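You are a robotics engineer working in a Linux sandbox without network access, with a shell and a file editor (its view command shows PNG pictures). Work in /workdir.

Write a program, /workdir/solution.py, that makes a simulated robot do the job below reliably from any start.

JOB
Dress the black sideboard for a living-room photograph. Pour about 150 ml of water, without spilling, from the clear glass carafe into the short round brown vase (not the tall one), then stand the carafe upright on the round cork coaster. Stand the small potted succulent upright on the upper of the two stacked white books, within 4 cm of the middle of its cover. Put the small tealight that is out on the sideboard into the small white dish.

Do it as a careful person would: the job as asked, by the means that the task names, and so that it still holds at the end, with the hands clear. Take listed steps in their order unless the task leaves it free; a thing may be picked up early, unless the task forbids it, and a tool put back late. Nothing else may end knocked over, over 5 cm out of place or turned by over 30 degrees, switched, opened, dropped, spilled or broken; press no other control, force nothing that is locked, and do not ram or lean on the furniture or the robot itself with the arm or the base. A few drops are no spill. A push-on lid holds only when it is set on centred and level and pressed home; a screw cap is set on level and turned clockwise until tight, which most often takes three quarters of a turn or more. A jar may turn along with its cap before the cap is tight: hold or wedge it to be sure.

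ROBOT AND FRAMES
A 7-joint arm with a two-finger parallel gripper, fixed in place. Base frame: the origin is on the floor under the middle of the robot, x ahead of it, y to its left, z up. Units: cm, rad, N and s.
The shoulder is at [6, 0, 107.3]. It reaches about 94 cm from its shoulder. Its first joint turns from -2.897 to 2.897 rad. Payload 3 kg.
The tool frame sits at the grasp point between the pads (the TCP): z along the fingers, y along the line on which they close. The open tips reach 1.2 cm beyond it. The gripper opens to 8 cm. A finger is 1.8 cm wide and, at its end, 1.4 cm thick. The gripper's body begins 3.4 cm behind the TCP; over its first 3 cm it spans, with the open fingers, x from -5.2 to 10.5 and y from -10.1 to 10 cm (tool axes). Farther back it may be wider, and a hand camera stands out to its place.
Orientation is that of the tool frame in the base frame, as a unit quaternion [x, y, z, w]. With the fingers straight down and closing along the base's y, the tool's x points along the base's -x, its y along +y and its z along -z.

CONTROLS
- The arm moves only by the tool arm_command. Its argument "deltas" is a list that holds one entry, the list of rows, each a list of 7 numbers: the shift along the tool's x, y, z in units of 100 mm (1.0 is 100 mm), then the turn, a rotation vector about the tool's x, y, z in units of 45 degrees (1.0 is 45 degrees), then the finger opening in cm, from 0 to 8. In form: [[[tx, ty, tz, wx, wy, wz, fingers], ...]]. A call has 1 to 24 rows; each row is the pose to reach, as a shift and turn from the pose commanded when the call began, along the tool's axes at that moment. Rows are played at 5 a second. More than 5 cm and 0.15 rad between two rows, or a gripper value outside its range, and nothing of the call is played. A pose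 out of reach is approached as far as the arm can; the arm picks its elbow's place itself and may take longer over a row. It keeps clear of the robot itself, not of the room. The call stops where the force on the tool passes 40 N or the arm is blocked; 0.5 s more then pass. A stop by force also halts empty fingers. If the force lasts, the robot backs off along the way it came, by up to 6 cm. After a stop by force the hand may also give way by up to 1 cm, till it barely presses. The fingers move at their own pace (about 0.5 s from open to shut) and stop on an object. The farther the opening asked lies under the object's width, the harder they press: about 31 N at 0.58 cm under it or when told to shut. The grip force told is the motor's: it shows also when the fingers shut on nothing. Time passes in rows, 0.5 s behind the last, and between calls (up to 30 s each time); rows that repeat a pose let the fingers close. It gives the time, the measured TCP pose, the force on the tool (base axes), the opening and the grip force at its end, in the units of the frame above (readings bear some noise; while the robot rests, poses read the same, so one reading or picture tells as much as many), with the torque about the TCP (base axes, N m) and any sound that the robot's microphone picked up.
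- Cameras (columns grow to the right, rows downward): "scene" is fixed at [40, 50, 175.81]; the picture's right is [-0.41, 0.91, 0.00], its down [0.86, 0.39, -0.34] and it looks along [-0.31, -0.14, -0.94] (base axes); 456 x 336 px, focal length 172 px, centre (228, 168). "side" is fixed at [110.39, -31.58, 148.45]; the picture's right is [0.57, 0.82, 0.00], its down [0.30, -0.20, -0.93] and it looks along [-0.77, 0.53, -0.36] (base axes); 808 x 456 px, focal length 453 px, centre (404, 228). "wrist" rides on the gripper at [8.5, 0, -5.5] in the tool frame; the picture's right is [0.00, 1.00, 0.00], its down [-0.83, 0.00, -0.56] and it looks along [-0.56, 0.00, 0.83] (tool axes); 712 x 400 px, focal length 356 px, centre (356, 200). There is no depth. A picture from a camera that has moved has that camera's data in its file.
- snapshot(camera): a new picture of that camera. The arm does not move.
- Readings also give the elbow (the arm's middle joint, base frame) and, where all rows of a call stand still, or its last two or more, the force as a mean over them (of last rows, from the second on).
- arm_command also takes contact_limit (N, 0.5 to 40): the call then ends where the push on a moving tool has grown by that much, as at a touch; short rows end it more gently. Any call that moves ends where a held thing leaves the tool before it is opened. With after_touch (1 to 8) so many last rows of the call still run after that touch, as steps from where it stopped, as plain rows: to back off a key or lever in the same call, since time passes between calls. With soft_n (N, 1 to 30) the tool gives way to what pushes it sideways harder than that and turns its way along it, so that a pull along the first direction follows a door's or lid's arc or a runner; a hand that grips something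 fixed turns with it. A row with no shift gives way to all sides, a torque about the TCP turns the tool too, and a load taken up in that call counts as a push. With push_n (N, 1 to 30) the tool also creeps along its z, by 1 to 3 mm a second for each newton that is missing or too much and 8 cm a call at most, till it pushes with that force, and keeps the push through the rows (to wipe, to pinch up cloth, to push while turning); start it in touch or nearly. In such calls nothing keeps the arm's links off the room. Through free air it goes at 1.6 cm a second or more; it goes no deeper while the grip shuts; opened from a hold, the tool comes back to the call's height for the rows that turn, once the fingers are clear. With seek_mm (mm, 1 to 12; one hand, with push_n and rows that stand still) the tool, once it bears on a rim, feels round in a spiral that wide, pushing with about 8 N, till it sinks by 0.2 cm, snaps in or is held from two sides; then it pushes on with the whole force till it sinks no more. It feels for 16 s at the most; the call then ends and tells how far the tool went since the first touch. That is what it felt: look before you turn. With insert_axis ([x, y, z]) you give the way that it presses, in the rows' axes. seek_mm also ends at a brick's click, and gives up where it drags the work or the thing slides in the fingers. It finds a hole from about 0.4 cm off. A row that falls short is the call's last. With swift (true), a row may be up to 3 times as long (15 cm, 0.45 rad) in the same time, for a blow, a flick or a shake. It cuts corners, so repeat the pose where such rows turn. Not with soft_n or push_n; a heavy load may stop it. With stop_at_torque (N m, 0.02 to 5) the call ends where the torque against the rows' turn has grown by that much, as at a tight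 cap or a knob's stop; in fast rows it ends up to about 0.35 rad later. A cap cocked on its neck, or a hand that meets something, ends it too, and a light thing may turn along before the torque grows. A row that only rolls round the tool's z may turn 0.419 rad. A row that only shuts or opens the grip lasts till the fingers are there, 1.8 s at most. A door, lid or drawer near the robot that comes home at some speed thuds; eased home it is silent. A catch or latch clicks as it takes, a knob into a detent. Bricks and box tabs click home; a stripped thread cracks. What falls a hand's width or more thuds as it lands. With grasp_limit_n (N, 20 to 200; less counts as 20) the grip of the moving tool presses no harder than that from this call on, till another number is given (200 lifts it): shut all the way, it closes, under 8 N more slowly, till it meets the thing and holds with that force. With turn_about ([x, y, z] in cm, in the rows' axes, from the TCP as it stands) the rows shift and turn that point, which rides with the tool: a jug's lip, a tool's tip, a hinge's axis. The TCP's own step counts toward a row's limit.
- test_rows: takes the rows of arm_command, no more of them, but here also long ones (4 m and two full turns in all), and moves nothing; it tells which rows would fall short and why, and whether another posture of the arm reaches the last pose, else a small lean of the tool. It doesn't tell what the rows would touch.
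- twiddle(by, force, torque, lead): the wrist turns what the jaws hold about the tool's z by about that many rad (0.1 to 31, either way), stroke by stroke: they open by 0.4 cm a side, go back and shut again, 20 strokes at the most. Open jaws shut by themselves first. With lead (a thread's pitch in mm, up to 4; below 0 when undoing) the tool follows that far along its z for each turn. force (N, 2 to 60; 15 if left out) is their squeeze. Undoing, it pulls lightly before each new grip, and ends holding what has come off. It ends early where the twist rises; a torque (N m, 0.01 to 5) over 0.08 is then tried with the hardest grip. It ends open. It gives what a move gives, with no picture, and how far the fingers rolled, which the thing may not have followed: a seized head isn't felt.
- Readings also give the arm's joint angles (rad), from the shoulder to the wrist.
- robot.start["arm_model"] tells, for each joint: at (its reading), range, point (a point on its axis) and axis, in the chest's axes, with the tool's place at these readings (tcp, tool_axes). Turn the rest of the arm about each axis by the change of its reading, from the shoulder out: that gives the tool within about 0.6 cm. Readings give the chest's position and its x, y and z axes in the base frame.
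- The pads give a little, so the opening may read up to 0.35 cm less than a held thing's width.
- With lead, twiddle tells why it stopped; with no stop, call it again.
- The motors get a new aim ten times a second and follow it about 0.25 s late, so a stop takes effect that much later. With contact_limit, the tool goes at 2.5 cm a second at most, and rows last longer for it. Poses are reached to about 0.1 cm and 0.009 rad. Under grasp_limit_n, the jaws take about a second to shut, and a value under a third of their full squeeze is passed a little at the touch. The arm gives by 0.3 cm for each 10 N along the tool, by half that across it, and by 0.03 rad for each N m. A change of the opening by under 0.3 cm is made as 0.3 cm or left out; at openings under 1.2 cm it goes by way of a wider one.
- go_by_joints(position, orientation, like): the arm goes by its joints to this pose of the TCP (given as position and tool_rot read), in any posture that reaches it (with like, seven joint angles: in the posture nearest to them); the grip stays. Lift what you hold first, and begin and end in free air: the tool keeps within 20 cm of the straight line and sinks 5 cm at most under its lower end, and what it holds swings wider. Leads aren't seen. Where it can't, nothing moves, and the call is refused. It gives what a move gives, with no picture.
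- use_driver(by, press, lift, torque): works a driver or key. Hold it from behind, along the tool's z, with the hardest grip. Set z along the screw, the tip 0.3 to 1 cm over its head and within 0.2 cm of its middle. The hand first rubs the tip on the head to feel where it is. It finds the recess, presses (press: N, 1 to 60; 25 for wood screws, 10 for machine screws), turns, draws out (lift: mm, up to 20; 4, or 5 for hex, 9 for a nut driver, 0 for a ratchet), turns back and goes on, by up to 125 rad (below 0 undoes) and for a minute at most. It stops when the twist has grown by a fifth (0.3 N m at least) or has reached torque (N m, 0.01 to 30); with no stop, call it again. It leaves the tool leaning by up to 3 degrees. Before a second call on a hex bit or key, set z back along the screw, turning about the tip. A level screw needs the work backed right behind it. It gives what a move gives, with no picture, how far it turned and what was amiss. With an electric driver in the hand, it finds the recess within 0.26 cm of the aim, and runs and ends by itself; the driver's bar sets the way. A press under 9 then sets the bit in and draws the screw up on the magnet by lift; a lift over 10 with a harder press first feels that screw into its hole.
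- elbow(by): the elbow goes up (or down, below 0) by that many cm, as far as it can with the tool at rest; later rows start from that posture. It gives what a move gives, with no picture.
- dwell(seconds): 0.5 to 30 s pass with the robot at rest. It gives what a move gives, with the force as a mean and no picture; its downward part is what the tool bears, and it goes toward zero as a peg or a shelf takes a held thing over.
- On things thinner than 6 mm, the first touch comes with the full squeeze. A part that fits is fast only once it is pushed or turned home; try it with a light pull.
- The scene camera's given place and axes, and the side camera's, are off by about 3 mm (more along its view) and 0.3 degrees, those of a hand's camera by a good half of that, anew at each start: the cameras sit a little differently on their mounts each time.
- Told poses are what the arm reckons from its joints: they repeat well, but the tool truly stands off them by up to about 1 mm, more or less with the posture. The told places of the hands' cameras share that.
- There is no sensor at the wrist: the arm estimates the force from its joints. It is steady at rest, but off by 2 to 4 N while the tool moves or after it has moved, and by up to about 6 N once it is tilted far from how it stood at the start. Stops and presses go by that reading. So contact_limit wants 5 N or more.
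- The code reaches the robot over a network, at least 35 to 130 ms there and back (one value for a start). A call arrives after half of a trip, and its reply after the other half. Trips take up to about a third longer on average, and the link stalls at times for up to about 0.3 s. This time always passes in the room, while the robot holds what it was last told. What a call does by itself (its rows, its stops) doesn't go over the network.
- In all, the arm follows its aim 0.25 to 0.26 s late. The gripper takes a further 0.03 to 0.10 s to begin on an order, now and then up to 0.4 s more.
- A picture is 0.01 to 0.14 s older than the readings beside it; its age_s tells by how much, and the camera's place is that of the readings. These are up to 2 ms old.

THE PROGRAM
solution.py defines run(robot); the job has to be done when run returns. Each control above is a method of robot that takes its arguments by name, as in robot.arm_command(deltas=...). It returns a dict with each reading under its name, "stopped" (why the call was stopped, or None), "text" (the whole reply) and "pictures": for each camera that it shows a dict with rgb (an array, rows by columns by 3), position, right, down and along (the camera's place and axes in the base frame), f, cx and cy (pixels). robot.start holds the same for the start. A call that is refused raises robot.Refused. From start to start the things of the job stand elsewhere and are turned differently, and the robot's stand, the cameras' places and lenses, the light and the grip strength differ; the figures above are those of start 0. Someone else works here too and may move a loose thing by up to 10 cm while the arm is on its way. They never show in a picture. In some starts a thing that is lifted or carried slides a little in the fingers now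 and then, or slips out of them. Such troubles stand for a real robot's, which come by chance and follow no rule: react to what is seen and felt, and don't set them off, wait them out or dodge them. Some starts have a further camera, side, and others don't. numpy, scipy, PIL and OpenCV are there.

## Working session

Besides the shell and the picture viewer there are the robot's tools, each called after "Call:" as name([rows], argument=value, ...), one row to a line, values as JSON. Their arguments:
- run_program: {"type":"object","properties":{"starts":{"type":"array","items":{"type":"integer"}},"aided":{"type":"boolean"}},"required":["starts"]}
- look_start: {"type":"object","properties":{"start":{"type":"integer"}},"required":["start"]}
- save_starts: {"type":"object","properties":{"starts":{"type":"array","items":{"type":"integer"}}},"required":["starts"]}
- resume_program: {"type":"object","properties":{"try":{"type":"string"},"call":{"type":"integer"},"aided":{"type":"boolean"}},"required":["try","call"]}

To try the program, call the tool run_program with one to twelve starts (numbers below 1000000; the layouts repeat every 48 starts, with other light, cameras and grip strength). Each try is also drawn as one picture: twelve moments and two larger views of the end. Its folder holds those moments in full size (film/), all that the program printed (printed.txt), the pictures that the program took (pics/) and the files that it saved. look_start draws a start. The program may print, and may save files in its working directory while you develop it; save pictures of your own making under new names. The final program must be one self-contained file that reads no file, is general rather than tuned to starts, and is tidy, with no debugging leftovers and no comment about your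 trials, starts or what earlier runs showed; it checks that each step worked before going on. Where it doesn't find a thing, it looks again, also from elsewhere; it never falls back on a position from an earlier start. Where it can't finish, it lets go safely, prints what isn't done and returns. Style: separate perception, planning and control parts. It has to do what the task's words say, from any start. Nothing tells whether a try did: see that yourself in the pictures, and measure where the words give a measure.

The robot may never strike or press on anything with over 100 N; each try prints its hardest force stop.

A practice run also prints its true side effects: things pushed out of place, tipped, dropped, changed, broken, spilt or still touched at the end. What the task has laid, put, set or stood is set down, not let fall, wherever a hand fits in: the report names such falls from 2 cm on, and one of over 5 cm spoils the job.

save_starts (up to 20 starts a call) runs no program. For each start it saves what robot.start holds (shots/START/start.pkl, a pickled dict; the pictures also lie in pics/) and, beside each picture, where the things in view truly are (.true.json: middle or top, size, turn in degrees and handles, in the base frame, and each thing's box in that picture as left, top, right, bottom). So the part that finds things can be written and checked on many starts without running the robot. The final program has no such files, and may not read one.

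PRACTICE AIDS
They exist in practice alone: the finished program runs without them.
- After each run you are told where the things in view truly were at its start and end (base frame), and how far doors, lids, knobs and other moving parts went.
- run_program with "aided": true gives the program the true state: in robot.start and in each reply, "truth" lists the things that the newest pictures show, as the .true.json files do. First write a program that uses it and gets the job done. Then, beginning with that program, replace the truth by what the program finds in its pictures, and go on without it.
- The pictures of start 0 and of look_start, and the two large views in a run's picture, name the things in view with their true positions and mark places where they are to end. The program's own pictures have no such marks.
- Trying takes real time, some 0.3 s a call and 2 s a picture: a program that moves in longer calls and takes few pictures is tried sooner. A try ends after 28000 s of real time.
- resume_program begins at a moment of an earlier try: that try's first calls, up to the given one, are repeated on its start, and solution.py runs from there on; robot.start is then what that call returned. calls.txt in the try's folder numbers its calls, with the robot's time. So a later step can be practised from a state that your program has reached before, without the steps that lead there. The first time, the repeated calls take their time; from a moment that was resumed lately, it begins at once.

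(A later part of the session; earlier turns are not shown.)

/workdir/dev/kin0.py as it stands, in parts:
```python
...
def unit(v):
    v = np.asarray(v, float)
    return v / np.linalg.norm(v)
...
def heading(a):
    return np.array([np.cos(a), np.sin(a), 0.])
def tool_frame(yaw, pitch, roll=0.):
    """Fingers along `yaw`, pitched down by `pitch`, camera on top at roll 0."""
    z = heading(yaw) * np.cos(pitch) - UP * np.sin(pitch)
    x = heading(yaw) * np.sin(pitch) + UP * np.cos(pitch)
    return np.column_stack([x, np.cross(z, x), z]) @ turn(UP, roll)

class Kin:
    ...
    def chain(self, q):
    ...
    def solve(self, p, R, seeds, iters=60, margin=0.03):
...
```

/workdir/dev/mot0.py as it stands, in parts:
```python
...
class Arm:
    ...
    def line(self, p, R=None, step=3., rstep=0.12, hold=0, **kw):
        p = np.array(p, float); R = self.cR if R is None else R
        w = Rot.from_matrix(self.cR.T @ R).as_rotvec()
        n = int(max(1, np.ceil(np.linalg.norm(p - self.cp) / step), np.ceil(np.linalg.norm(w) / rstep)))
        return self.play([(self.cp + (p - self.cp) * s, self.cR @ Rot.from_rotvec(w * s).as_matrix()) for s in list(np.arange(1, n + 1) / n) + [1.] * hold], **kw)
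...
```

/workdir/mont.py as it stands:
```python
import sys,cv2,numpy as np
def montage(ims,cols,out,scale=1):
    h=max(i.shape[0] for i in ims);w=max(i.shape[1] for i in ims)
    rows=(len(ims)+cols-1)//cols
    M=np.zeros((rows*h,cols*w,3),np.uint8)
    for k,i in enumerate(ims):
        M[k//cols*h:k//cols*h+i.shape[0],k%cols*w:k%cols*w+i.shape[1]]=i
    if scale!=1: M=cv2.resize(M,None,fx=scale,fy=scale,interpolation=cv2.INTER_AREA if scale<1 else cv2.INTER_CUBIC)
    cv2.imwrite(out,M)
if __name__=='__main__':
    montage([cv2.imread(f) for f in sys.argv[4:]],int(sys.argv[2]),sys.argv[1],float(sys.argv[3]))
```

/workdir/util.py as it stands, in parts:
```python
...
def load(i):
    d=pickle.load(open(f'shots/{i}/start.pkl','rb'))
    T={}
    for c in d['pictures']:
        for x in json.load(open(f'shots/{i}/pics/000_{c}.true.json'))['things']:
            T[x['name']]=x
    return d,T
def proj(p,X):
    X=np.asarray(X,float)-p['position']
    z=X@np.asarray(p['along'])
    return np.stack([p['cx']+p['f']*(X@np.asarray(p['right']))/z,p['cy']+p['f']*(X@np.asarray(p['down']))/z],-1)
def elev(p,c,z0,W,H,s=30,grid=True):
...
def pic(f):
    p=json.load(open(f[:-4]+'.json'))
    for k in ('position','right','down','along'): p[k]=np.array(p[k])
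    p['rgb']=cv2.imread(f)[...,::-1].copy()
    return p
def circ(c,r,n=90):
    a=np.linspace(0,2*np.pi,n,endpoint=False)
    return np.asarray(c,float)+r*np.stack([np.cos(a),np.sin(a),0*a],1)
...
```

View /workdir/v/a.jpg

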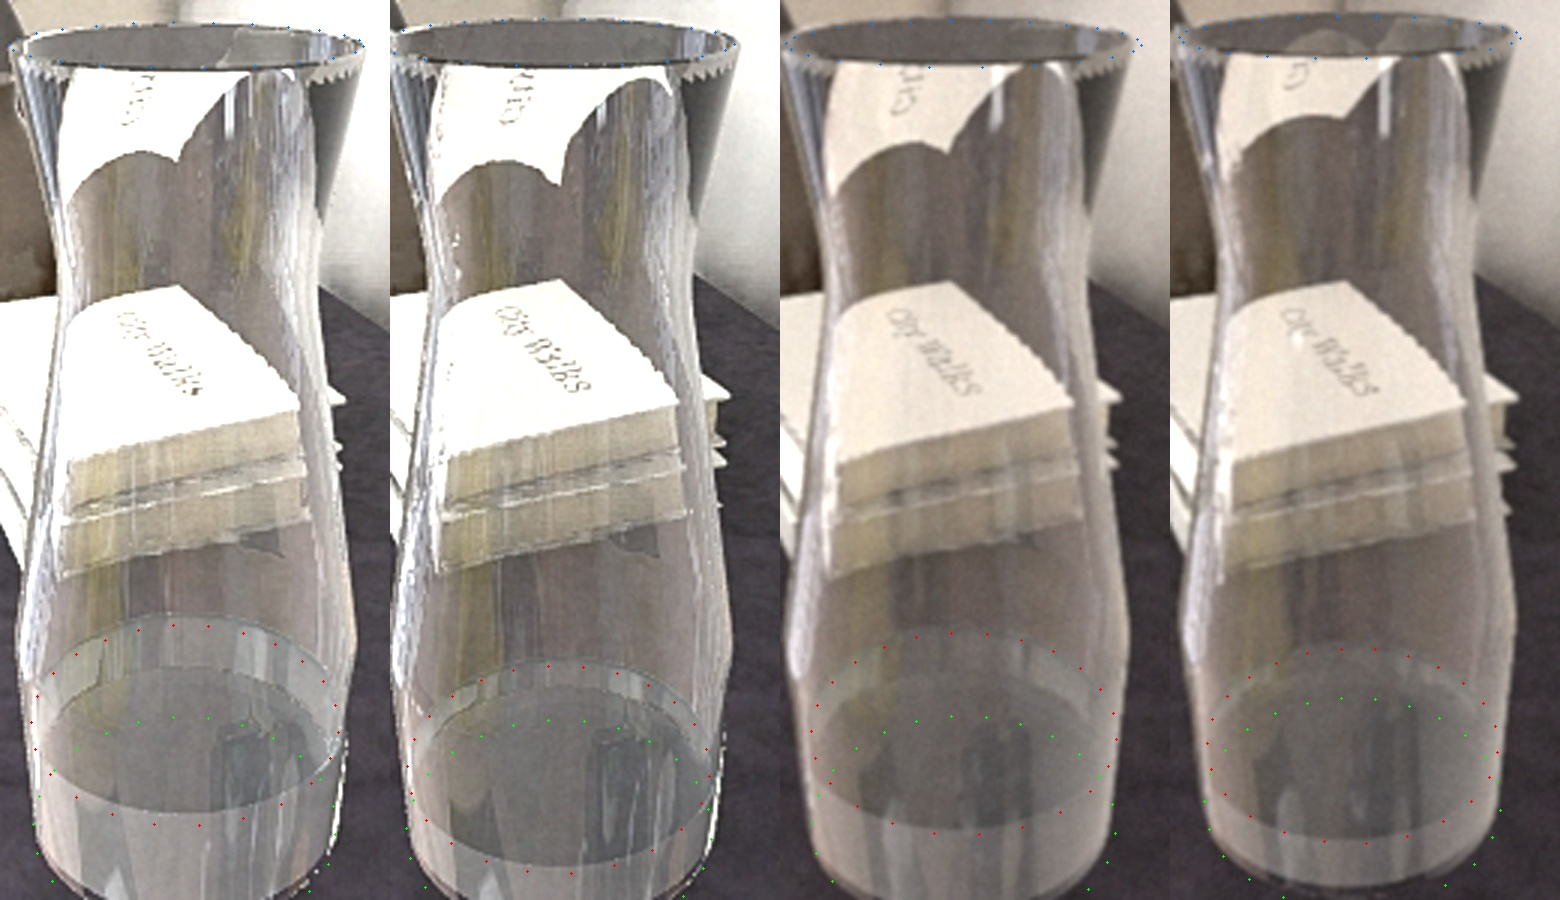

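```bash
cd /workdir; cat >> util.py <<'E'
def ray(p,u,v):
    d=p['along']+p['right']*(u-p['cx'])/p['f']+p['down']*(v-p['cy'])/p['f'];return d/np.linalg.norm(d)
def tri(obs):
    A=np.zeros((3,3));b=np.zeros(3)
    for p,u,v in obs:
        d=ray(p,u,v);M=np.eye(3)-np.outer(d,d);A+=M;b+=M@p['position']
    return np.linalg.solve(A,b)
E
python3 - <<'E'
from util import *
from dev.kin0 import *
np.set_printoptions(precision=1,suppress=True,linewidth=220)
a=load(0)[0]['pictures']['side'];b=load(25)[0]['pictures']['side'];c=load(26)[0]['pictures']['side']
print(tri([(a,309,295),(b,134,413)]),tri([(a,291,80),(b,57,98),(c,755,202)]))
z=np.linspace(.6,20,400);r=np.interp(z,[0,8.5,20],[5.2,5.2,3.05])
for th in range(74,97,2):
    t=np.radians(th);h=np.clip(((20-z)*np.cos(t)/np.sin(t)-3.05)/r,-1,1)
    print(th,round(np.trapezoid(r*r*(np.arccos(-h)+h*np.sqrt(1-h*h)),z)),end='; ')
ims=[]
for i in (3,32,28,17,20,7):
    d,T=load(i);p=d['pictures']['side'];R=Rot.from_quat(d['tool_rot']).as_matrix()
    if i in (3,): ims.append(elev(p,d['position'],d['position'][2],14,30,22))
ims.append(elev(b,(51,71.7),98.2,14,30,22))
p=pic('runs/004_start25/pics/031_side.png');ims.append(elev(p,(41.54,-25.61),107.48,14,32,22))
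d,T=load(9);p=d['pictures']['side'];v=ray(p,160,175);X=p['position']+v*(122.2-p['position'][2])/v[2];print(X);ims.append(elev(p,X,98.2,14,30,22))
montage(ims,4,'v/a.jpg',0.75)
E
```

```text
[-16.3  17.2  73.7] [-15.8  16.7 141.1]
74 650; 76 583; 78 516; 80 451; 82 387; 84 325; 86 265; 88 209; 90 156; 92 107; 94 65; 96 30; [ -8.6  78.1 122.2]
```

View /workdir/v/a.jpg

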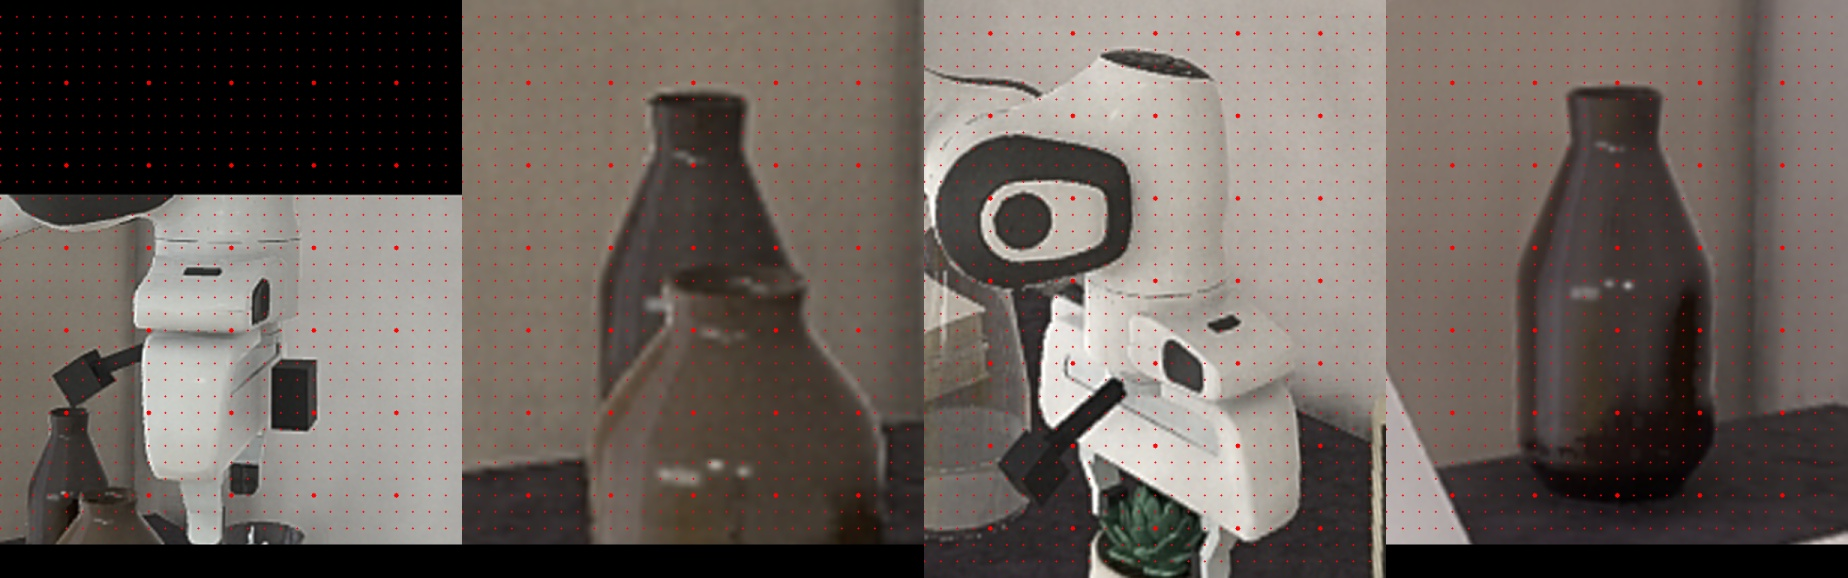

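```bash
cd /workdir; cat > dev/e2.py <<'E'

def run(robot):
    a = Arm(robot); k = Kin(robot.start); sh = np.array([6., 0, 0]); T = []
    def snap():
        a.snap(); T.append(dict(a.truth))
    def view(eye, target):
        d = unit(target - eye); yaw = np.arctan2(*(eye - sh)[1::-1]) if d[2] < -0.98 else np.arctan2(d[1], d[0])
        R = tool_frame(yaw, np.arctan2(-d[2], d @ heading(yaw)) + np.radians(34), np.pi)
        return eye - R @ [8.5, 0, -5.5], R
    Q = []
    def go(p, R):
        q0 = a.q; a.line(p, R, step=4.5, rstep=0.14, hold=1); Q.append((q0, p, R, a.q, a.last['stopped'])); snap()
    s = np.array(a.truth['succulent']['centre'])
    go(*view(s + [0, 0, 33], s))
    for b in np.radians([-35, 10, 50, 90]):
        go(sh + 30 * heading(b) + [0, 0, 148], tool_frame(b, np.pi / 2, np.pi))
    v = np.array(a.truth['round vase']['centre']); b = np.arctan2(v[1], v[0] - 6)
    for db in (0.25, -0.2):
        go(*view(sh + 48 * heading(b + db) + [0, 0, 144], v))
    pickle.dump((T, Q), open('truth.pkl', 'wb'))
E
cat dev/kin0.py dev/mot0.py dev/e2.py > solution.py
```

```text
(no output)
```

Call:
run_program(starts=[96,97,101,104,106,111,114,115,117,120,128,131], aided=true)

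```text
start 96: the program ran to its end; ended at 17 s after 14 calls; force stops 0; side effects: none; picture: runs/009_start96/film.png
truly, at the start (base frame, cm): carafe middle [38.4, 40.1, 110.8], turned -99.0 degrees; round vase middle [13.9, 85.9, 106.7], turned -103.0 degrees; coaster middle [54.4, 47.4, 98.5], turned 114.0 degrees; succulent middle [46.5, 22.6, 103.4], turned 59.0 degrees; travel guide middle [17.9, 53.2, 102.7], turned -41.0 degrees; tealight middle [66.3, -1.5, 99.0], turned 45.0 degrees; trinket dish middle [62.6, 34.0, 99.4], turned -136.0 degrees; travel guide cover middle [18.1, 53.5, 104.0], turned to -0.0 degrees (shut 0.0, open 178.0); gardening book cover middle [18.1, 53.5, 101.0], turned to -0.0 degrees (shut 0.0, open 178.0)
truly, at the end (base frame, cm): carafe middle [38.4, 40.1, 110.8], turned -99.0 degrees; round vase middle [13.9, 85.9, 106.7], turned -103.0 degrees; coaster middle [54.4, 47.4, 98.5], turned 114.0 degrees; succulent middle [46.5, 22.6, 103.4], turned 59.0 degrees; travel guide middle [17.9, 53.2, 102.7], turned -41.0 degrees; tealight middle [66.3, -1.5, 99.0], turned 45.0 degrees; trinket dish middle [62.6, 34.0, 99.4], turned -136.0 degrees; travel guide cover middle [18.1, 53.5, 104.0], turned to -0.0 degrees (shut 0.0, open 178.0); gardening book cover middle [18.1, 53.5, 101.0], turned to -0.0 degrees (shut 0.0, open 178.0); gardening book middle [17.9, 53.2, 99.7], turned -45.0 degrees
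truly, parts that move: travel guide cover turns from 0 (shut) to 178 (open) degrees: -0 at the start, -0 to -0 on the way, -0 at the end; gardening book cover turns from 0 (shut) to 178 (open) degrees: -0 at the start, -0 to -0 on the way, -0 at the end; radio volume knob turns from 0 (shut) to 270 (open) degrees: 0 at the start, 0 to 0 on the way, 0 at the end

start 97: the program ran to its end; ended at 17 s after 14 calls; force stops 0; side effects: none; picture: runs/009_start97/film.png
truly, at the start (base frame, cm): carafe middle [41.2, 6.1, 110.8], turned -78.0 degrees; round vase middle [38.9, 56.8, 106.7], turned 0.0 degrees; coaster middle [63.0, 9.7, 98.5], turned 0.0 degrees; succulent middle [42.5, -13.0, 103.4], turned 93.0 degrees; travel guide middle [49.9, 34.7, 102.7], turned -86.0 degrees; tealight middle [40.0, -37.6, 99.0], turned 114.0 degrees; trinket dish middle [63.6, -4.4, 99.4], turned 31.0 degrees
truly, at the end (base frame, cm): carafe middle [41.2, 6.1, 110.8], turned -78.0 degrees; round vase middle [38.9, 56.8, 106.7], turned 0.0 degrees; coaster middle [63.0, 9.7, 98.5], turned 0.0 degrees; succulent middle [42.5, -13.0, 103.4], turned 93.0 degrees; travel guide middle [49.9, 34.7, 102.7], turned -86.0 degrees; tealight middle [40.0, -37.6, 99.0], turned 114.0 degrees; trinket dish middle [63.6, -4.4, 99.4], turned 31.0 degrees; travel guide cover middle [50.2, 34.7, 104.0], turned to -0.0 degrees (shut 0.0, open 178.0); gardening book cover middle [50.2, 34.7, 101.0], turned to -0.0 degrees (shut 0.0, open 178.0); gardening book middle [49.8, 34.7, 99.7], turned -90.0 degrees
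truly, parts that move: radio volume knob turns from 0 (shut) to 270 (open) degrees: 0 at the start, 0 to 0 on the way, 0 at the end; radio tuning knob turns from 0 (shut) to 270 (open) degrees: 0 at the start, 0 to 0 on the way, 0 at the end; travel guide cover turns from 0 (shut) to 178 (open) degrees: -0 at the start, -0 to -0 on the way, -0 at the end; gardening book cover turns from 0 (shut) to 178 (open) degrees: -0 at the start, -0 to -0 on the way, -0 at the end

start 101: the program ran to its end; ended at 17 s after 14 calls; force stops 0; side effects: none; picture: runs/009_start101/film.png
truly, at the start (base frame, cm): carafe middle [39.0, 48.9, 110.8], turned -148.0 degrees; round vase middle [7.1, 82.4, 106.7], turned -57.0 degrees; coaster middle [41.6, 29.5, 98.5], turned -48.0 degrees; succulent middle [60.1, 27.9, 103.4], turned -44.0 degrees; travel guide middle [17.2, 60.4, 102.7], turned -41.0 degrees; tealight middle [62.6, 6.9, 99.0], turned -48.0 degrees; trinket dish middle [55.9, 43.3, 99.4], turned -176.0 degrees
truly, at the end (base frame, cm): carafe middle [39.0, 48.9, 110.8], turned -148.0 degrees; round vase middle [7.1, 82.4, 106.7], turned -57.0 degrees; coaster middle [41.6, 29.5, 98.5], turned -48.0 degrees; succulent middle [60.1, 27.9, 103.4], turned -44.0 degrees; travel guide middle [17.2, 60.4, 102.7], turned -41.0 degrees; tealight middle [62.6, 6.9, 99.0], turned -48.0 degrees; trinket dish middle [55.9, 43.3, 99.4], turned -176.0 degrees
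truly, parts that move: radio volume knob turns from 0 (shut) to 270 (open) degrees: 0 at the start, 0 to 0 on the way, 0 at the end

start 104: the program ran to its end; ended at 22 s after 14 calls; force stops 0; side effects: none; picture: runs/009_start104/film.png
truly, at the start (base frame, cm): carafe middle [30.9, 39.1, 110.8], turned 58.0 degrees; round vase middle [9.8, 91.1, 106.7], turned -145.0 degrees; coaster middle [45.8, 55.1, 98.5], turned -17.0 degrees; succulent middle [46.7, 35.1, 103.4], turned -24.0 degrees; travel guide middle [17.9, 67.4, 102.7], turned -41.0 degrees; tealight middle [44.6, 18.9, 99.0], turned -109.0 degrees; trinket dish middle [56.1, 25.5, 99.4], turned 135.0 degrees
truly, at the end (base frame, cm): carafe middle [30.9, 39.1, 110.8], turned 58.0 degrees; round vase middle [9.8, 91.1, 106.7], turned -145.0 degrees; coaster middle [45.8, 55.1, 98.5], turned -17.0 degrees; succulent middle [46.7, 35.1, 103.4], turned -24.0 degrees; travel guide middle [17.9, 67.4, 102.7], turned -41.0 degrees; tealight middle [44.6, 18.9, 99.0], turned -109.0 degrees; trinket dish middle [56.1, 25.5, 99.4], turned 135.0 degrees; travel guide cover middle [18.2, 67.7, 104.0], turned to -0.0 degrees (shut 0.0, open 178.0); gardening book cover middle [18.2, 67.7, 101.0], turned to -0.0 degrees (shut 0.0, open 178.0); gardening book middle [17.9, 67.4, 99.7], turned -45.0 degrees
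truly, parts that move: radio volume knob turns from 0 (shut) to 270 (open) degrees: 0 at the start, 0 to 0 on the way, 0 at the end; travel guide cover turns from 0 (shut) to 178 (open) degrees: -0 at the start, -0 to -0 on the way, -0 at the end; gardening book cover turns from 0 (shut) to 178 (open) degrees: -0 at the start, -0 to -0 on the way, -0 at the end

start 106: the program ran to its end; ended at 17 s after 14 calls; force stops 0; side effects: none; picture: runs/009_start106/film.png
truly, at the start (base frame, cm): carafe middle [32.0, 38.7, 110.8], turned 19.0 degrees; round vase middle [5.0, 90.4, 106.7], turned -143.0 degrees; coaster middle [44.0, 58.1, 98.5], turned 56.0 degrees; succulent middle [53.1, 26.2, 103.4], turned -36.0 degrees; travel guide middle [20.3, 69.7, 102.7], turned -41.0 degrees; tealight middle [65.5, 44.2, 99.0], turned 113.0 degrees; trinket dish middle [52.0, 47.7, 99.4], turned -135.0 degrees
truly, at the end (base frame, cm): carafe middle [32.0, 38.7, 110.8], turned 19.0 degrees; round vase middle [5.0, 90.4, 106.7], turned -143.0 degrees; coaster middle [44.0, 58.1, 98.5], turned 56.0 degrees; succulent middle [53.1, 26.2, 103.4], turned -36.0 degrees; travel guide middle [20.3, 69.7, 102.7], turned -41.0 degrees; tealight middle [65.5, 44.2, 99.0], turned 113.0 degrees; trinket dish middle [52.0, 47.7, 99.4], turned -135.0 degrees
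truly, parts that move: radio volume knob turns from 0 (shut) to 270 (open) degrees: 0 at the start, 0 to 0 on the way, 0 at the end; radio tuning knob turns from 0 (shut) to 270 (open) degrees: 0 at the start, 0 to 0 on the way, 0 at the end

start 111: the program ran to its end; ended at 17 s after 14 calls; force stops 0; side effects: none; picture: runs/009_start111/film.png
truly, at the start (base frame, cm): carafe middle [55.0, 12.4, 110.8], turned 0.0 degrees; round vase middle [56.8, 60.9, 106.7], turned -1.0 degrees; coaster middle [73.0, 12.4, 98.5], turned 0.0 degrees; succulent middle [53.0, -0.6, 103.4], turned 171.0 degrees; travel guide middle [59.9, 37.4, 102.7], turned -86.0 degrees; tealight middle [48.2, -15.5, 99.0], turned 21.0 degrees; trinket dish middle [79.4, -7.2, 99.4], turned -156.0 degrees
truly, at the end (base frame, cm): carafe middle [55.0, 12.4, 110.8], turned 0.0 degrees; round vase middle [56.8, 60.9, 106.7], turned -1.0 degrees; coaster middle [73.0, 12.4, 98.5], turned 0.0 degrees; succulent middle [53.0, -0.6, 103.4], turned 171.0 degrees; travel guide middle [59.9, 37.4, 102.7], turned -86.0 degrees; tealight middle [48.2, -15.5, 99.0], turned 21.0 degrees; trinket dish middle [79.4, -7.2, 99.4], turned -156.0 degrees; travel guide cover middle [60.2, 37.4, 104.0], turned to -0.0 degrees (shut 0.0, open 178.0); gardening book cover middle [60.2, 37.4, 101.0], turned to -0.0 degrees (shut 0.0, open 178.0); gardening book middle [59.8, 37.4, 99.7], turned -90.0 degrees
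truly, parts that move: travel guide cover turns from 0 (shut) to 178 (open) degrees: -0 at the start, -0 to -0 on the way, -0 at the end; gardening book cover turns from 0 (shut) to 178 (open) degrees: -0 at the start, -0 to -0 on the way, -0 at the end

start 114: the program ran to its end; ended at 20 s after 14 calls; force stops 0; side effects: none; picture: runs/009_start114/film.png
truly, at the start (base frame, cm): carafe middle [51.6, 32.5, 110.8], turned -21.0 degrees; round vase middle [7.2, 75.4, 106.7], turned 131.0 degrees; coaster middle [63.5, 49.1, 98.5], turned -172.0 degrees; succulent middle [64.6, 9.6, 103.4], turned 2.0 degrees; travel guide middle [24.4, 60.3, 102.7], turned -41.0 degrees; tealight middle [54.9, 16.1, 99.0], turned -67.0 degrees; trinket dish middle [67.1, 27.8, 99.4], turned -134.0 degrees; travel guide cover middle [24.6, 60.5, 104.0], turned to -0.0 degrees (shut 0.0, open 178.0); gardening book cover middle [24.6, 60.5, 101.0], turned to -0.0 degrees (shut 0.0, open 178.0)
truly, at the end (base frame, cm): carafe middle [51.6, 32.5, 110.8], turned -21.0 degrees; round vase middle [7.2, 75.4, 106.7], turned 131.0 degrees; coaster middle [63.5, 49.1, 98.5], turned -172.0 degrees; succulent middle [64.6, 9.6, 103.4], turned 2.0 degrees; travel guide middle [24.4, 60.3, 102.7], turned -41.0 degrees; tealight middle [54.9, 16.1, 99.0], turned -67.0 degrees; trinket dish middle [67.1, 27.8, 99.4], turned -134.0 degrees; travel guide cover middle [24.6, 60.5, 104.0], turned to -0.0 degrees (shut 0.0, open 178.0); gardening book cover middle [24.6, 60.5, 101.0], turned to -0.0 degrees (shut 0.0, open 178.0); gardening book middle [24.4, 60.3, 99.7], turned -45.0 degrees
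truly, parts that move: travel guide cover turns from 0 (shut) to 178 (open) degrees: -0 at the start, -0 to -0 on the way, -0 at the end; gardening book cover turns from 0 (shut) to 178 (open) degrees: -0 at the start, -0 to -0 on the way, -0 at the end; radio volume knob turns from 0 (shut) to 270 (open) degrees: 0 at the start, 0 to 0 on the way, 0 at the end

start 115: the program ran to its end; ended at 18 s after 14 calls; force stops 0; side effects: none; picture: runs/009_start115/film.png
truly, at the start (base frame, cm): carafe middle [50.0, 13.9, 110.8], turned 0.0 degrees; round vase middle [68.0, 64.4, 106.7], turned 83.0 degrees; coaster middle [68.0, 13.9, 98.5], turned 0.0 degrees; succulent middle [51.0, -28.3, 103.4], turned 110.0 degrees; travel guide middle [54.9, 38.9, 102.7], turned -86.0 degrees; tealight middle [52.3, -17.7, 99.0], turned -28.0 degrees; trinket dish middle [69.1, -1.0, 99.4], turned 104.0 degrees
truly, at the end (base frame, cm): carafe middle [50.0, 13.9, 110.8], turned 0.0 degrees; round vase middle [68.0, 64.4, 106.7], turned 83.0 degrees; coaster middle [68.0, 13.9, 98.5], turned 0.0 degrees; succulent middle [51.0, -28.3, 103.4], turned 110.0 degrees; travel guide middle [54.9, 38.9, 102.7], turned -86.0 degrees; tealight middle [52.3, -17.7, 99.0], turned -28.0 degrees; trinket dish middle [69.1, -1.0, 99.4], turned 104.0 degrees; travel guide cover middle [55.2, 38.9, 104.0], turned to -0.0 degrees (shut 0.0, open 178.0); gardening book cover middle [55.2, 38.9, 101.0], turned to -0.0 degrees (shut 0.0, open 178.0); gardening book middle [54.8, 38.9, 99.7], turned -90.0 degrees
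truly, parts that move: radio volume knob turns from 0 (shut) to 270 (open) degrees: 0 at the start, 0 to 0 on the way, 0 at the end; radio tuning knob turns from 0 (shut) to 270 (open) degrees: 0 at the start, 0 to 0 on the way, 0 at the end; travel guide cover turns from 0 (shut) to 178 (open) degrees: -0 at the start, -0 to -0 on the way, -0 at the end; gardening book cover turns from 0 (shut) to 178 (open) degrees: -0 at the start, -0 to -0 on the way, -0 at the end

start 117: the program ran to its end; ended at 18 s after 14 calls; force stops 0; side effects: none; picture: runs/009_start117/film.png
truly, at the start (base frame, cm): carafe middle [29.0, 25.2, 110.8], turned -37.0 degrees; round vase middle [-1.6, 62.3, 106.7], turned 27.0 degrees; coaster middle [40.9, 40.4, 98.5], turned -163.0 degrees; succulent middle [47.4, 11.0, 103.4], turned 101.0 degrees; travel guide middle [20.7, 49.8, 102.7], turned -41.0 degrees; tealight middle [50.9, 23.1, 99.0], turned -71.0 degrees; trinket dish middle [62.4, 36.5, 99.4], turned 133.0 degrees
truly, at the end (base frame, cm): carafe middle [29.0, 25.2, 110.8], turned -37.0 degrees; round vase middle [-1.6, 62.3, 106.7], turned 27.0 degrees; coaster middle [40.9, 40.4, 98.5], turned -163.0 degrees; succulent middle [47.4, 11.0, 103.4], turned 101.0 degrees; travel guide middle [20.7, 49.8, 102.7], turned -41.0 degrees; tealight middle [50.9, 23.1, 99.0], turned -71.0 degrees; trinket dish middle [62.4, 36.5, 99.4], turned 133.0 degrees; travel guide cover middle [20.9, 50.1, 104.0], turned to -0.0 degrees (shut 0.0, open 178.0); gardening book cover middle [20.9, 50.1, 101.0], turned to -0.0 degrees (shut 0.0, open 178.0); gardening book middle [20.7, 49.8, 99.7], turned -45.0 degrees
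truly, parts that move: radio volume knob turns from 0 (shut) to 270 (open) degrees: 0 at the start, 0 to 0 on the way, 0 at the end; radio tuning knob turns from 0 (shut) to 270 (open) degrees: 0 at the start, 0 to 0 on the way, 0 at the end; travel guide cover turns from 0 (shut) to 178 (open) degrees: -0 at the start, -0 to -0 on the way, -0 at the end; gardening book cover turns from 0 (shut) to 178 (open) degrees: -0 at the start, -0 to -0 on the way, -0 at the end

start 120: the program ran to its end; ended at 18 s after 14 calls; force stops 0; side effects: none; picture: runs/009_start120/film.png
truly, at the start (base frame, cm): carafe middle [58.3, 27.9, 110.8], turned -132.0 degrees; round vase middle [18.2, 70.2, 106.7], turned -136.0 degrees; coaster middle [62.9, 45.5, 98.5], turned -130.0 degrees; succulent middle [69.4, 13.9, 103.4], turned 132.0 degrees; travel guide middle [32.2, 52.4, 102.7], turned -41.0 degrees; tealight middle [88.5, -2.2, 99.0], turned 93.0 degrees; trinket dish middle [74.7, 33.2, 99.4], turned -47.0 degrees
truly, at the end (base frame, cm): carafe middle [58.3, 27.9, 110.8], turned -132.0 degrees; round vase middle [18.2, 70.2, 106.7], turned -136.0 degrees; coaster middle [62.9, 45.5, 98.5], turned -130.0 degrees; succulent middle [69.4, 13.9, 103.4], turned 132.0 degrees; travel guide middle [32.2, 52.4, 102.7], turned -41.0 degrees; tealight middle [88.5, -2.2, 99.0], turned 93.0 degrees; trinket dish middle [74.7, 33.2, 99.4], turned -47.0 degrees; travel guide cover middle [32.4, 52.7, 104.0], turned to -0.0 degrees (shut 0.0, open 178.0); gardening book cover middle [32.5, 52.7, 101.0], turned to -0.0 degrees (shut 0.0, open 178.0); gardening book middle [32.2, 52.4, 99.7], turned -45.0 degrees
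truly, parts that move: travel guide cover turns from 0 (shut) to 178 (open) degrees: -0 at the start, -0 to -0 on the way, -0 at the end; gardening book cover turns from 0 (shut) to 178 (open) degrees: -0 at the start, -0 to -0 on the way, -0 at the end

start 128: the program ran to its end; ended at 16 s after 14 calls; force stops 0; side effects: none; picture: runs/009_start128/film.png
truly, at the start (base frame, cm): carafe middle [50.0, 13.3, 110.8], turned 0.0 degrees; round vase middle [72.8, 60.7, 106.7], turned -99.0 degrees; coaster middle [68.0, 13.3, 98.5], turned 0.0 degrees; succulent middle [42.5, -3.8, 103.4], turned -44.0 degrees; travel guide middle [54.9, 38.3, 102.7], turned -86.0 degrees; tealight middle [52.8, -40.7, 99.0], turned -150.0 degrees; trinket dish middle [60.2, -6.9, 99.4], turned -25.0 degrees; travel guide cover middle [55.2, 38.3, 104.0], turned to -0.0 degrees (shut 0.0, open 178.0); gardening book cover middle [55.2, 38.3, 101.0], turned to -0.0 degrees (shut 0.0, open 178.0)
truly, at the end (base frame, cm): carafe middle [50.0, 13.3, 110.8], turned 0.0 degrees; round vase middle [72.8, 60.7, 106.7], turned -99.0 degrees; coaster middle [68.0, 13.3, 98.5], turned 0.0 degrees; succulent middle [42.5, -3.8, 103.4], turned -44.0 degrees; travel guide middle [54.9, 38.3, 102.7], turned -86.0 degrees; tealight middle [52.8, -40.7, 99.0], turned -150.0 degrees; trinket dish middle [60.2, -6.9, 99.4], turned -25.0 degrees; travel guide cover middle [55.2, 38.3, 104.0], turned to -0.0 degrees (shut 0.0, open 178.0); gardening book cover middle [55.2, 38.3, 101.0], turned to -0.0 degrees (shut 0.0, open 178.0); gardening book middle [54.8, 38.3, 99.7], turned -90.0 degrees
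truly, parts that move: travel guide cover turns from 0 (shut) to 178 (open) degrees: -0 at the start, -0 to -0 on the way, -0 at the end; gardening book cover turns from 0 (shut) to 178 (open) degrees: -0 at the start, -0 to -0 on the way, -0 at the end; radio volume knob turns from 0 (shut) to 270 (open) degrees: 0 at the start, 0 to 0 on the way, 0 at the end

start 131: the program ran to its end; ended at 17 s after 14 calls; force stops 0; side effects: none; picture: runs/009_start131/film.png
truly, at the start (base frame, cm): carafe middle [46.2, -6.4, 110.8], turned -87.0 degrees; round vase middle [67.3, 41.5, 106.7], turned 14.0 degrees; coaster middle [72.5, -7.8, 98.5], turned 2.0 degrees; succulent middle [53.1, -36.2, 103.4], turned -44.0 degrees; travel guide middle [54.9, 16.3, 102.7], turned -86.0 degrees; tealight middle [51.7, -47.3, 99.0], turned 27.0 degrees; trinket dish middle [72.3, -24.7, 99.4], turned 134.0 degrees
truly, at the end (base frame, cm): carafe middle [46.2, -6.4, 110.8], turned -87.0 degrees; round vase middle [67.3, 41.5, 106.7], turned 14.0 degrees; coaster middle [72.5, -7.8, 98.5], turned 2.0 degrees; succulent middle [53.1, -36.2, 103.4], turned -44.0 degrees; travel guide middle [54.9, 16.3, 102.7], turned -86.0 degrees; tealight middle [51.7, -47.3, 99.0], turned 27.0 degrees; trinket dish middle [72.3, -24.7, 99.4], turned 134.0 degrees
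truly, parts that move: radio volume knob turns from 0 (shut) to 270 (open) degrees: 0 at the start, 0 to 0 on the way, 0 at the end
```

```bash
cd /workdir; python3 mont.py v/a.jpg 3 0.8 $(ls runs/009_start104/pics/*wrist.png | sed -n '3,8p') $(ls runs/009_start131/pics/*wrist.png | sed -n '3p;4p;8p') $(ls runs/009_start120/pics/*wrist.png | sed -n '4p;5p;7p')
```

```text
(no output)
```

View /workdir/v/a.jpg

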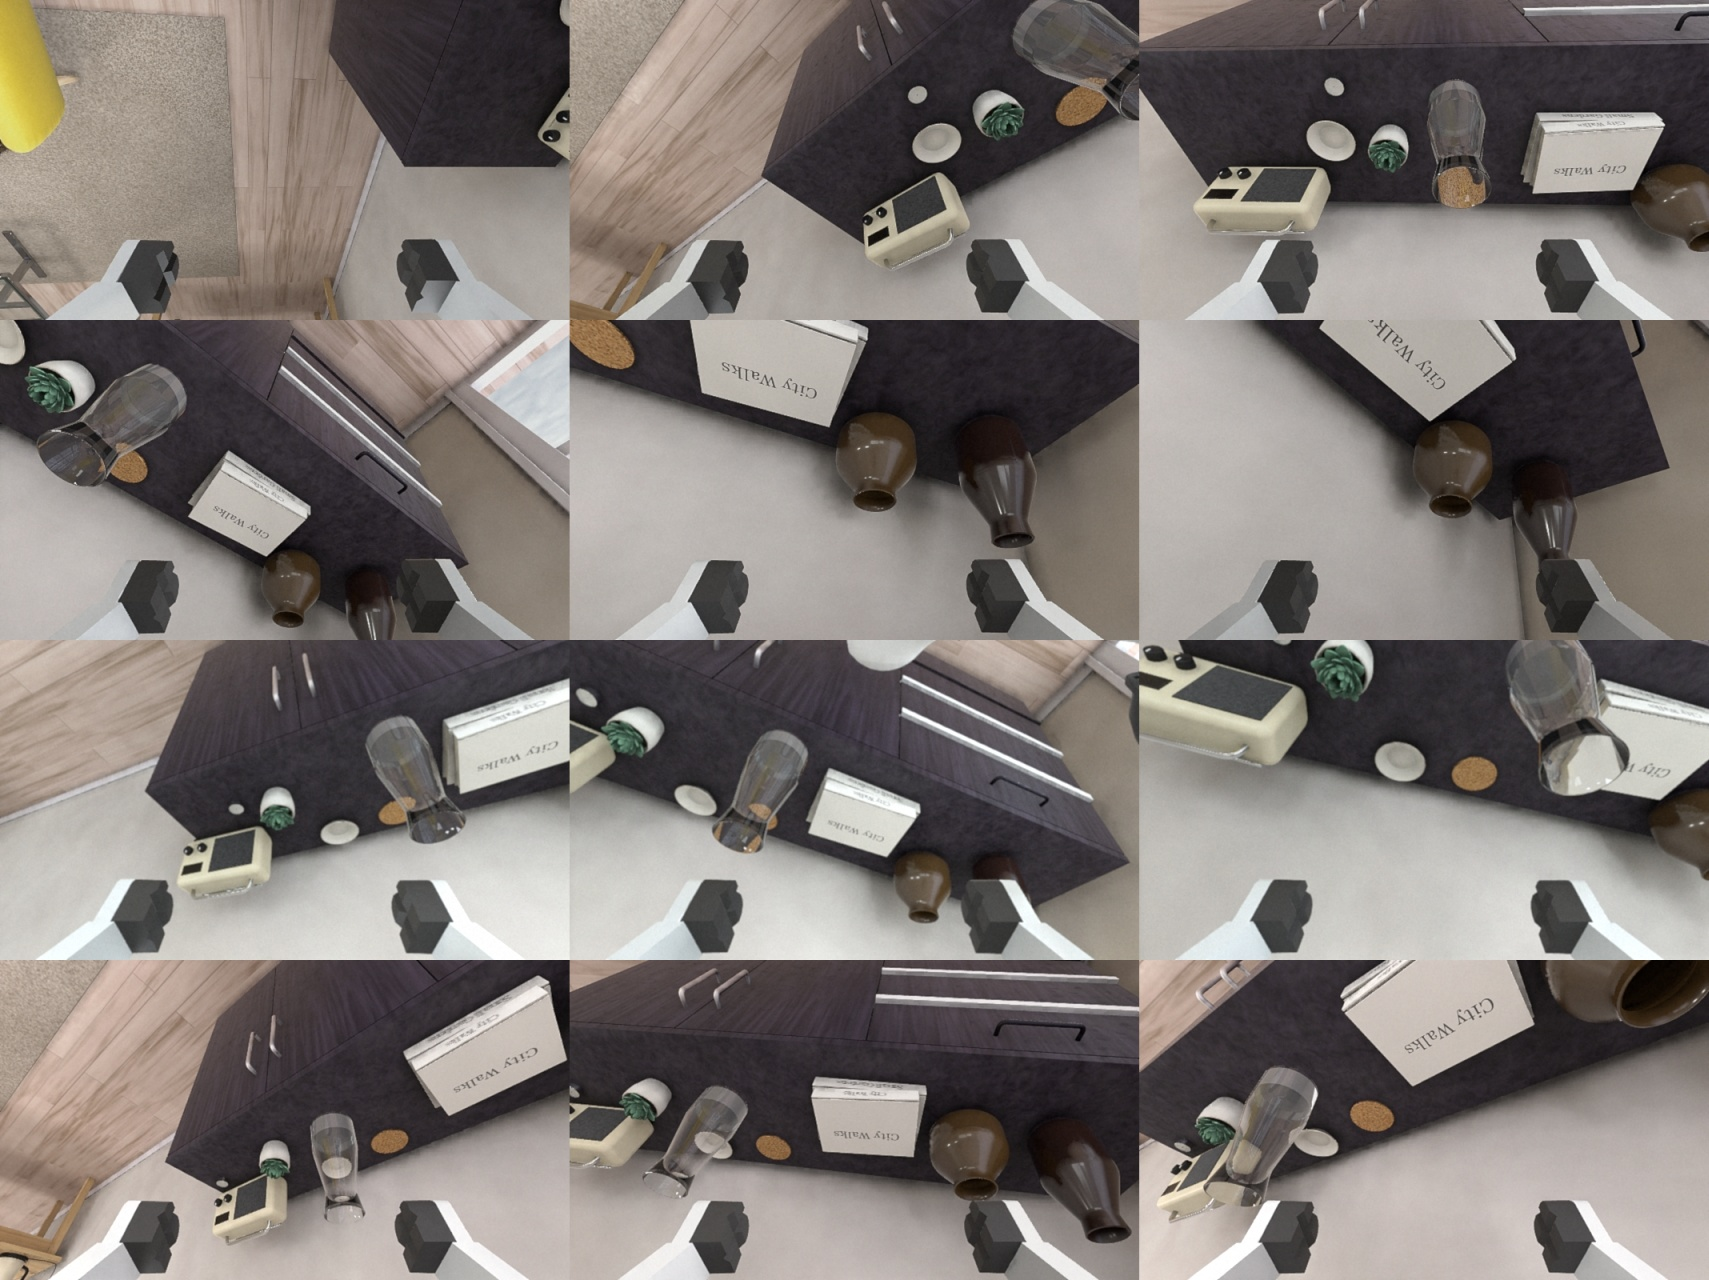

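```bash
cd /workdir; python3 - <<'E'
from util import *
from dev.kin0 import *
np.set_printoptions(precision=2,suppress=True,linewidth=220)
k=Kin(load(0)[0])
def sim(q,p,R):
    p0,R0,_,_=k.chain(q);w=Rot.from_matrix(R0[0].T@R).as_rotvec()
    for s in np.linspace(0,1,25)[1:]: q,ok=k.solve(p0[0]+(p-p0[0])*s,R0[0]@Rot.from_rotvec(w*s).as_matrix(),q,6)
    return q[0],ok[0]
for s in (131,120,104):
    T,Q=pickle.load(open(f'runs/009_start{s}/truth.pkl','rb'))
    for q0,p,R,q1,st in Q:
        q,ok=sim(q0,p,R);print(s,q1,q1-q,ok,np.round(np.linalg.norm(k.chain(q1)[0]-p),1),(st or '')[:250])
for q0,q1 in (([-0.58,-0.59,-0.07,2.5,1.44,1.83,1.22],[-0.22,0.19,1.01,1.74,1.97,0.47,0.95]),([-0.22,0.19,1.01,1.74,1.97,0.47,0.95],[-0.04,0.09,0.86,1.95,2.32,0.57,-0.93])):
    p,R,_,_=k.chain(q1);print(q1-sim(np.array(q0),p[0],R[0])[0])
E
```

```text
131 [-0.69  0.62 -0.    0.39 -0.1   2.51 -0.35] [-0.18 -0.07  0.4  -0.25 -0.27  0.08 -0.15] False 12.2 
131 [-0.82 -0.79 -0.2   1.66  0.    2.1  -0.59] [ 0.05 -1.17 -2.16  1.53  1.57 -0.77 -0.74] False 18.1 
131 [-1.22 -1.15  0.03  1.72  0.31  2.42 -1.35] [-0.51 -0.64 -0.41  0.37  0.05  0.18 -1.02] True 23.1 
131 [-1.51 -1.28 -0.15  1.61  0.18  2.75 -2.25] [-0.24 -0.34 -0.58  0.4  -0.68  0.08 -1.18] True 24.3 
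131 [-1.51 -1.28 -0.14  1.61  0.18  2.75 -2.25] [-0.29 -0.23 -0.2   0.55 -1.05 -0.35 -0.71] True 17.7 
131 [-2.46 -1.25  0.32  1.63  1.22  2.54 -0.75] [-0.49 -0.05 -0.09  0.65 -0.8  -0.09 -0.8 ] True 46.0 
131 [-2.47 -0.94  0.61  1.51  1.05  2.27 -1.54] [-0.33  0.15 -0.04  0.6  -0.73 -0.27 -0.6 ] True 51.1 
120 [ 0.43  0.58 -0.3   0.45  0.25  2.51  0.18] [-0.03 -0.18  0.42 -0.19 -0.08  0.09  0.53] False 19.3 
120 [ 0.41 -1.21 -0.14  1.72 -0.28  2.41  0.8 ] [ 0.76 -1.58  1.82  1.58 -1.85 -0.46  0.95] False 24.3 
120 [ 0.68 -0.93  0.12  1.72 -0.04  2.19  0.63] [-0.17 -0.46  0.47  0.36  0.15 -0.03  0.39] True 22.6 
120 [ 2.58 -0.57 -0.39  1.51 -0.48  2.24  1.18] [ 1.65 -0.16 -0.36  0.15 -0.46  0.05  1.16] True 21.5 
120 [ 2.8  -0.59 -0.46  1.49 -0.53  2.27  1.22] [-0.03  0.01  0.08  0.17 -0.12 -0.04  0.7 ] True 4.4 
120 [ 2.3  -0.07 -0.87  1.3  -0.3   1.81  1.08] [-0.16 -0.38  0.37  0.27 -0.6  -0.14  0.66] True 15.4 
120 [ 2.35 -0.45 -0.85  1.44 -0.58  1.91  0.24] [ 0.38 -0.72  0.1   0.46 -0.83 -0.06  0.86] True 17.7 
104 [ 0.64  0.64  0.15  0.49 -0.04  2.52  0.15] [-0.01  0.01 -0.01 -0.15  0.02  0.05  0.09] False 4.1 
104 [ 0.12 -0.79 -0.35  1.58 -0.26  2.22  0.41] [ 0.01 -0.32  0.02  0.22 -0.06 -0.    0.15] True 9.9 
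104 [ 0.38 -0.68 -0.07  1.57 -0.06  2.15  0.22] [-0.06 -0.25  0.07  0.21  0.02 -0.04  0.13] True 7.6 
104 [ 0.61 -0.59  0.21  1.51  0.08  2.13  0.07] [-0.03 -0.17  0.08  0.15  0.02 -0.07  0.15] True 5.7 
104 [ 2.22 -0.43 -0.24  1.43 -0.23  2.14  0.41] [ 1.37  0.04 -0.61  0.08 -0.44 -0.08  0.67] True 5.4 
104 [ 2.44  0.12 -0.72  1.19 -0.17  1.59  0.54] [ 0.28  0.1  -0.3  -0.04 -0.05 -0.03  0.09] True 3.2 
104 [ 2.21  0.01 -0.78  1.27 -0.02  1.55 -0.22] [-0.02 -0.04  0.13  0.05 -0.18 -0.09  0.17] True 1.7 
[ 0.04 -0.01 -0.05  0.    0.01  0.01  0.01]
[ 0.05 -0.01 -0.06  0.    0.    0.01  0.01]
```

```bash
cd /workdir; cat >> util.py <<'E'
def dataset():
    out=[]
    for i in range(36):
        d,T=load(i);out.append((i,[dict(p,cam=c) for c,p in d['pictures'].items()],T))
    for r in sorted(glob.glob('runs/009_*')):
        T=pickle.load(open(r+'/truth.pkl','rb'))[0][-1]
        out.append((int(r.split('start')[1]),[dict(pic(f),cam=f[:-4].split('_')[-1]) for f in sorted(glob.glob(r+'/pics/*.png'))],T))
    return out
E
python3 - <<'E'
from util import *
np.set_printoptions(precision=2,suppress=True,linewidth=220)
from collections import defaultdict
S=defaultdict(list);tabs=[]
def samp(p,X):
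    q=proj(p,X);h,w=p['rgb'].shape[:2]
    ok=(q[:,0]>0)&(q[:,0]<w-1)&(q[:,1]>0)&(q[:,1]<(290 if p['cam']=='wrist' else h-1))&((X-p['position'])@p['along']>1)
    return p['b'][q[ok,1].astype(int),q[ok,0].astype(int)]
def feat(c,t):
    l=np.log((c+6)/(t+6));return np.stack([l.mean(-1),l[...,0]-l[...,1],l[...,1]-l[...,2]],-1)
for i,P,T in dataset():
    for p in P:
        if p['cam']!='wrist': continue
        p['b']=cv2.GaussianBlur(p['rgb'].astype(np.float32),(0,0),1)
        c=lambda n,z:np.array([*T[n]['centre'][:2],98.2+z])
        t=samp(p,np.vstack([circ(c(n,0),r) for n in ('coaster','tealight','succulent','carafe','round vase') for r in (7,10)]))
        if len(t)<150: continue
        t=t[t.mean(1)<np.percentile(t.mean(1),45)];t=np.median(t,0);tabs.append(t)
        for k,n,z,r in (('glass','carafe',3,4),('glass hi','carafe',14,3),('vase','round vase',7,6),('cork','coaster',.6,4),('leaf','succulent',8.5,2),('book','travel guide',6,7),('tea','tealight',1.6,1.2),('dish','trinket dish',2,4)):
            s=samp(p,np.vstack([circ(c(n,z),r,16),circ(c(n,z),r/2,8)]))
            if len(s)>10: S[k].append(feat(s,t))
print('table',np.percentile(tabs,[0,5,50,95,100],axis=0).T)
for k,v in S.items():
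    a=np.vstack(v);m=np.array([np.median(x,0) for x in v])
    print(k,len(v),*[np.percentile(a[:,j],[5,25,50,75,95]) for j in range(3)],'| medians',*[np.percentile(m[:,j],[2,98]) for j in range(3)])
E
```

```text
table [[22.71 29.16 44.52 51.95 60.19]
 [18.67 25.26 39.78 47.25 54.47]
 [17.3  25.65 42.77 51.75 58.55]]
glass 97 [0.5  0.63 0.7  0.78 0.92] [-0.08 -0.07 -0.05 -0.04 -0.01] [0.06 0.08 0.09 0.11 0.16] | medians [0.54 0.88] [-0.09 -0.02] [0.06 0.11]
glass hi 92 [0.34 0.56 0.68 0.79 1.07] [-0.07 -0.05 -0.02 -0.    0.03] [0.05 0.08 0.1  0.13 0.25] | medians [0.51 0.89] [-0.06  0.  ] [0.08 0.15]
cork 99 [0.44 0.79 0.86 0.91 1.03] [-0.02  0.14  0.17  0.18  0.2 ] [0.11 0.42 0.46 0.48 0.5 ] | medians [0.76 1.12] [0.05 0.18] [0.18 0.48]
leaf 85 [-0.18  0.19  0.42  0.64  0.86] [-0.44 -0.39 -0.37 -0.35 -0.32] [0.22 0.24 0.25 0.27 0.3 ] | medians [0.04 0.6 ] [-0.39 -0.36] [0.23 0.28]
book 83 [1.2  1.36 1.41 1.46 1.75] [-0.11 -0.07 -0.07 -0.06 -0.06] [0.06 0.1  0.11 0.12 0.13] | medians [1.32 1.85] [-0.12 -0.05] [-0.    0.13]
tea 80 [1.15 1.21 1.25 1.28 1.32] [-0.08 -0.07 -0.07 -0.06 -0.06] [0.1  0.11 0.12 0.12 0.13] | medians [1.16 1.32] [-0.08 -0.05] [0.1  0.13]
dish 81 [0.89 1.15 1.22 1.31 1.42] [-0.07 -0.06 -0.06 -0.05 -0.04] [0.1  0.12 0.13 0.14 0.15] | medians [0.6  1.29] [-0.07 -0.04] [0.11 0.15]
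vase 48 [0.19 0.41 0.59 0.83 1.11] [-0.03  0.01  0.04  0.06  0.13] [0.08 0.16 0.22 0.26 0.4 ] | medians [0.39 0.96] [-0.01  0.06] [0.08 0.28]
```

```bash
cd /workdir; python3 - <<'E'
from util import *
np.set_printoptions(precision=1,suppress=True,linewidth=220)
G=[load(i)[0]['pictures']['wrist']['rgb'].mean(2).astype(np.float32) for i in range(36)]
print({(load(i)[0]['pictures']['wrist']['f'],g.shape) for i,g in enumerate(G)})
def gm(g):
    g=cv2.GaussianBlur(np.log(g+10),(0,0),1);return np.hypot(cv2.Sobel(g,-1,1,0),cv2.Sobel(g,-1,0,1))
out=[];SH=[]
for flip in (0,1):
    H=[np.ascontiguousarray(g[:,::-1]) if flip else g for g in G]
    t=gm(G[0])[290:380,110:220];sh=[]
    for g in H:
        r=cv2.matchTemplate(gm(g)[270:400,80:250],t,cv2.TM_CCOEFF_NORMED);y,x=np.unravel_index(r.argmax(),r.shape);sh.append((x-30,y-20))
    SH.append(np.array(sh,float))
m=np.vstack(SH).mean(0);print(SH[0].mean(0),SH[1].mean(0),SH[0].std(0),((SH[0]+SH[1])/2).std(0),np.abs(SH[0]-m).max(0))
for flip in (0,1):
    H=[np.ascontiguousarray(g[:,::-1]) if flip else g for g in G]
    M=np.mean([cv2.warpAffine(g,np.float32([[1,0,-(s-m)[0]],[0,1,-(s-m)[1]]]),(712,400),borderMode=cv2.BORDER_REPLICATE) for g,s in zip(H,SH[flip])],0)
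    np.save(f'v/fing{flip}.npy',M)
    im=cv2.cvtColor(cv2.resize(M[280:400,40:240],None,fx=5,fy=5,interpolation=cv2.INTER_CUBIC).clip(0,255).astype(np.uint8),cv2.COLOR_GRAY2BGR)
    for x in range(0,200,10):
        for y in range(0,120,10): cv2.circle(im,(x*5,y*5),1,(0,0,255),-1)
    out.append(im)
cv2.imwrite('v/a.jpg',out[0])
d=load(0)[0];p=d['pictures']['wrist'];R=np.array(d['arm_model']['tool_axes']).T
np.set_printoptions(precision=4)
print(R.T@(p['position']-d['position']),R.T@p['along'],R.T@p['down'])
E
```

```text
{(356.3, (400, 712))}
[-7.   2.9] [-8.8  3. ] [5.4 5.8] [4.9 5.9] [16.1 17.1]
[ 8.5688  0.0273 -5.3963] [-0.562   0.0001  0.8271] [-0.8271  0.0005 -0.562 ]
```

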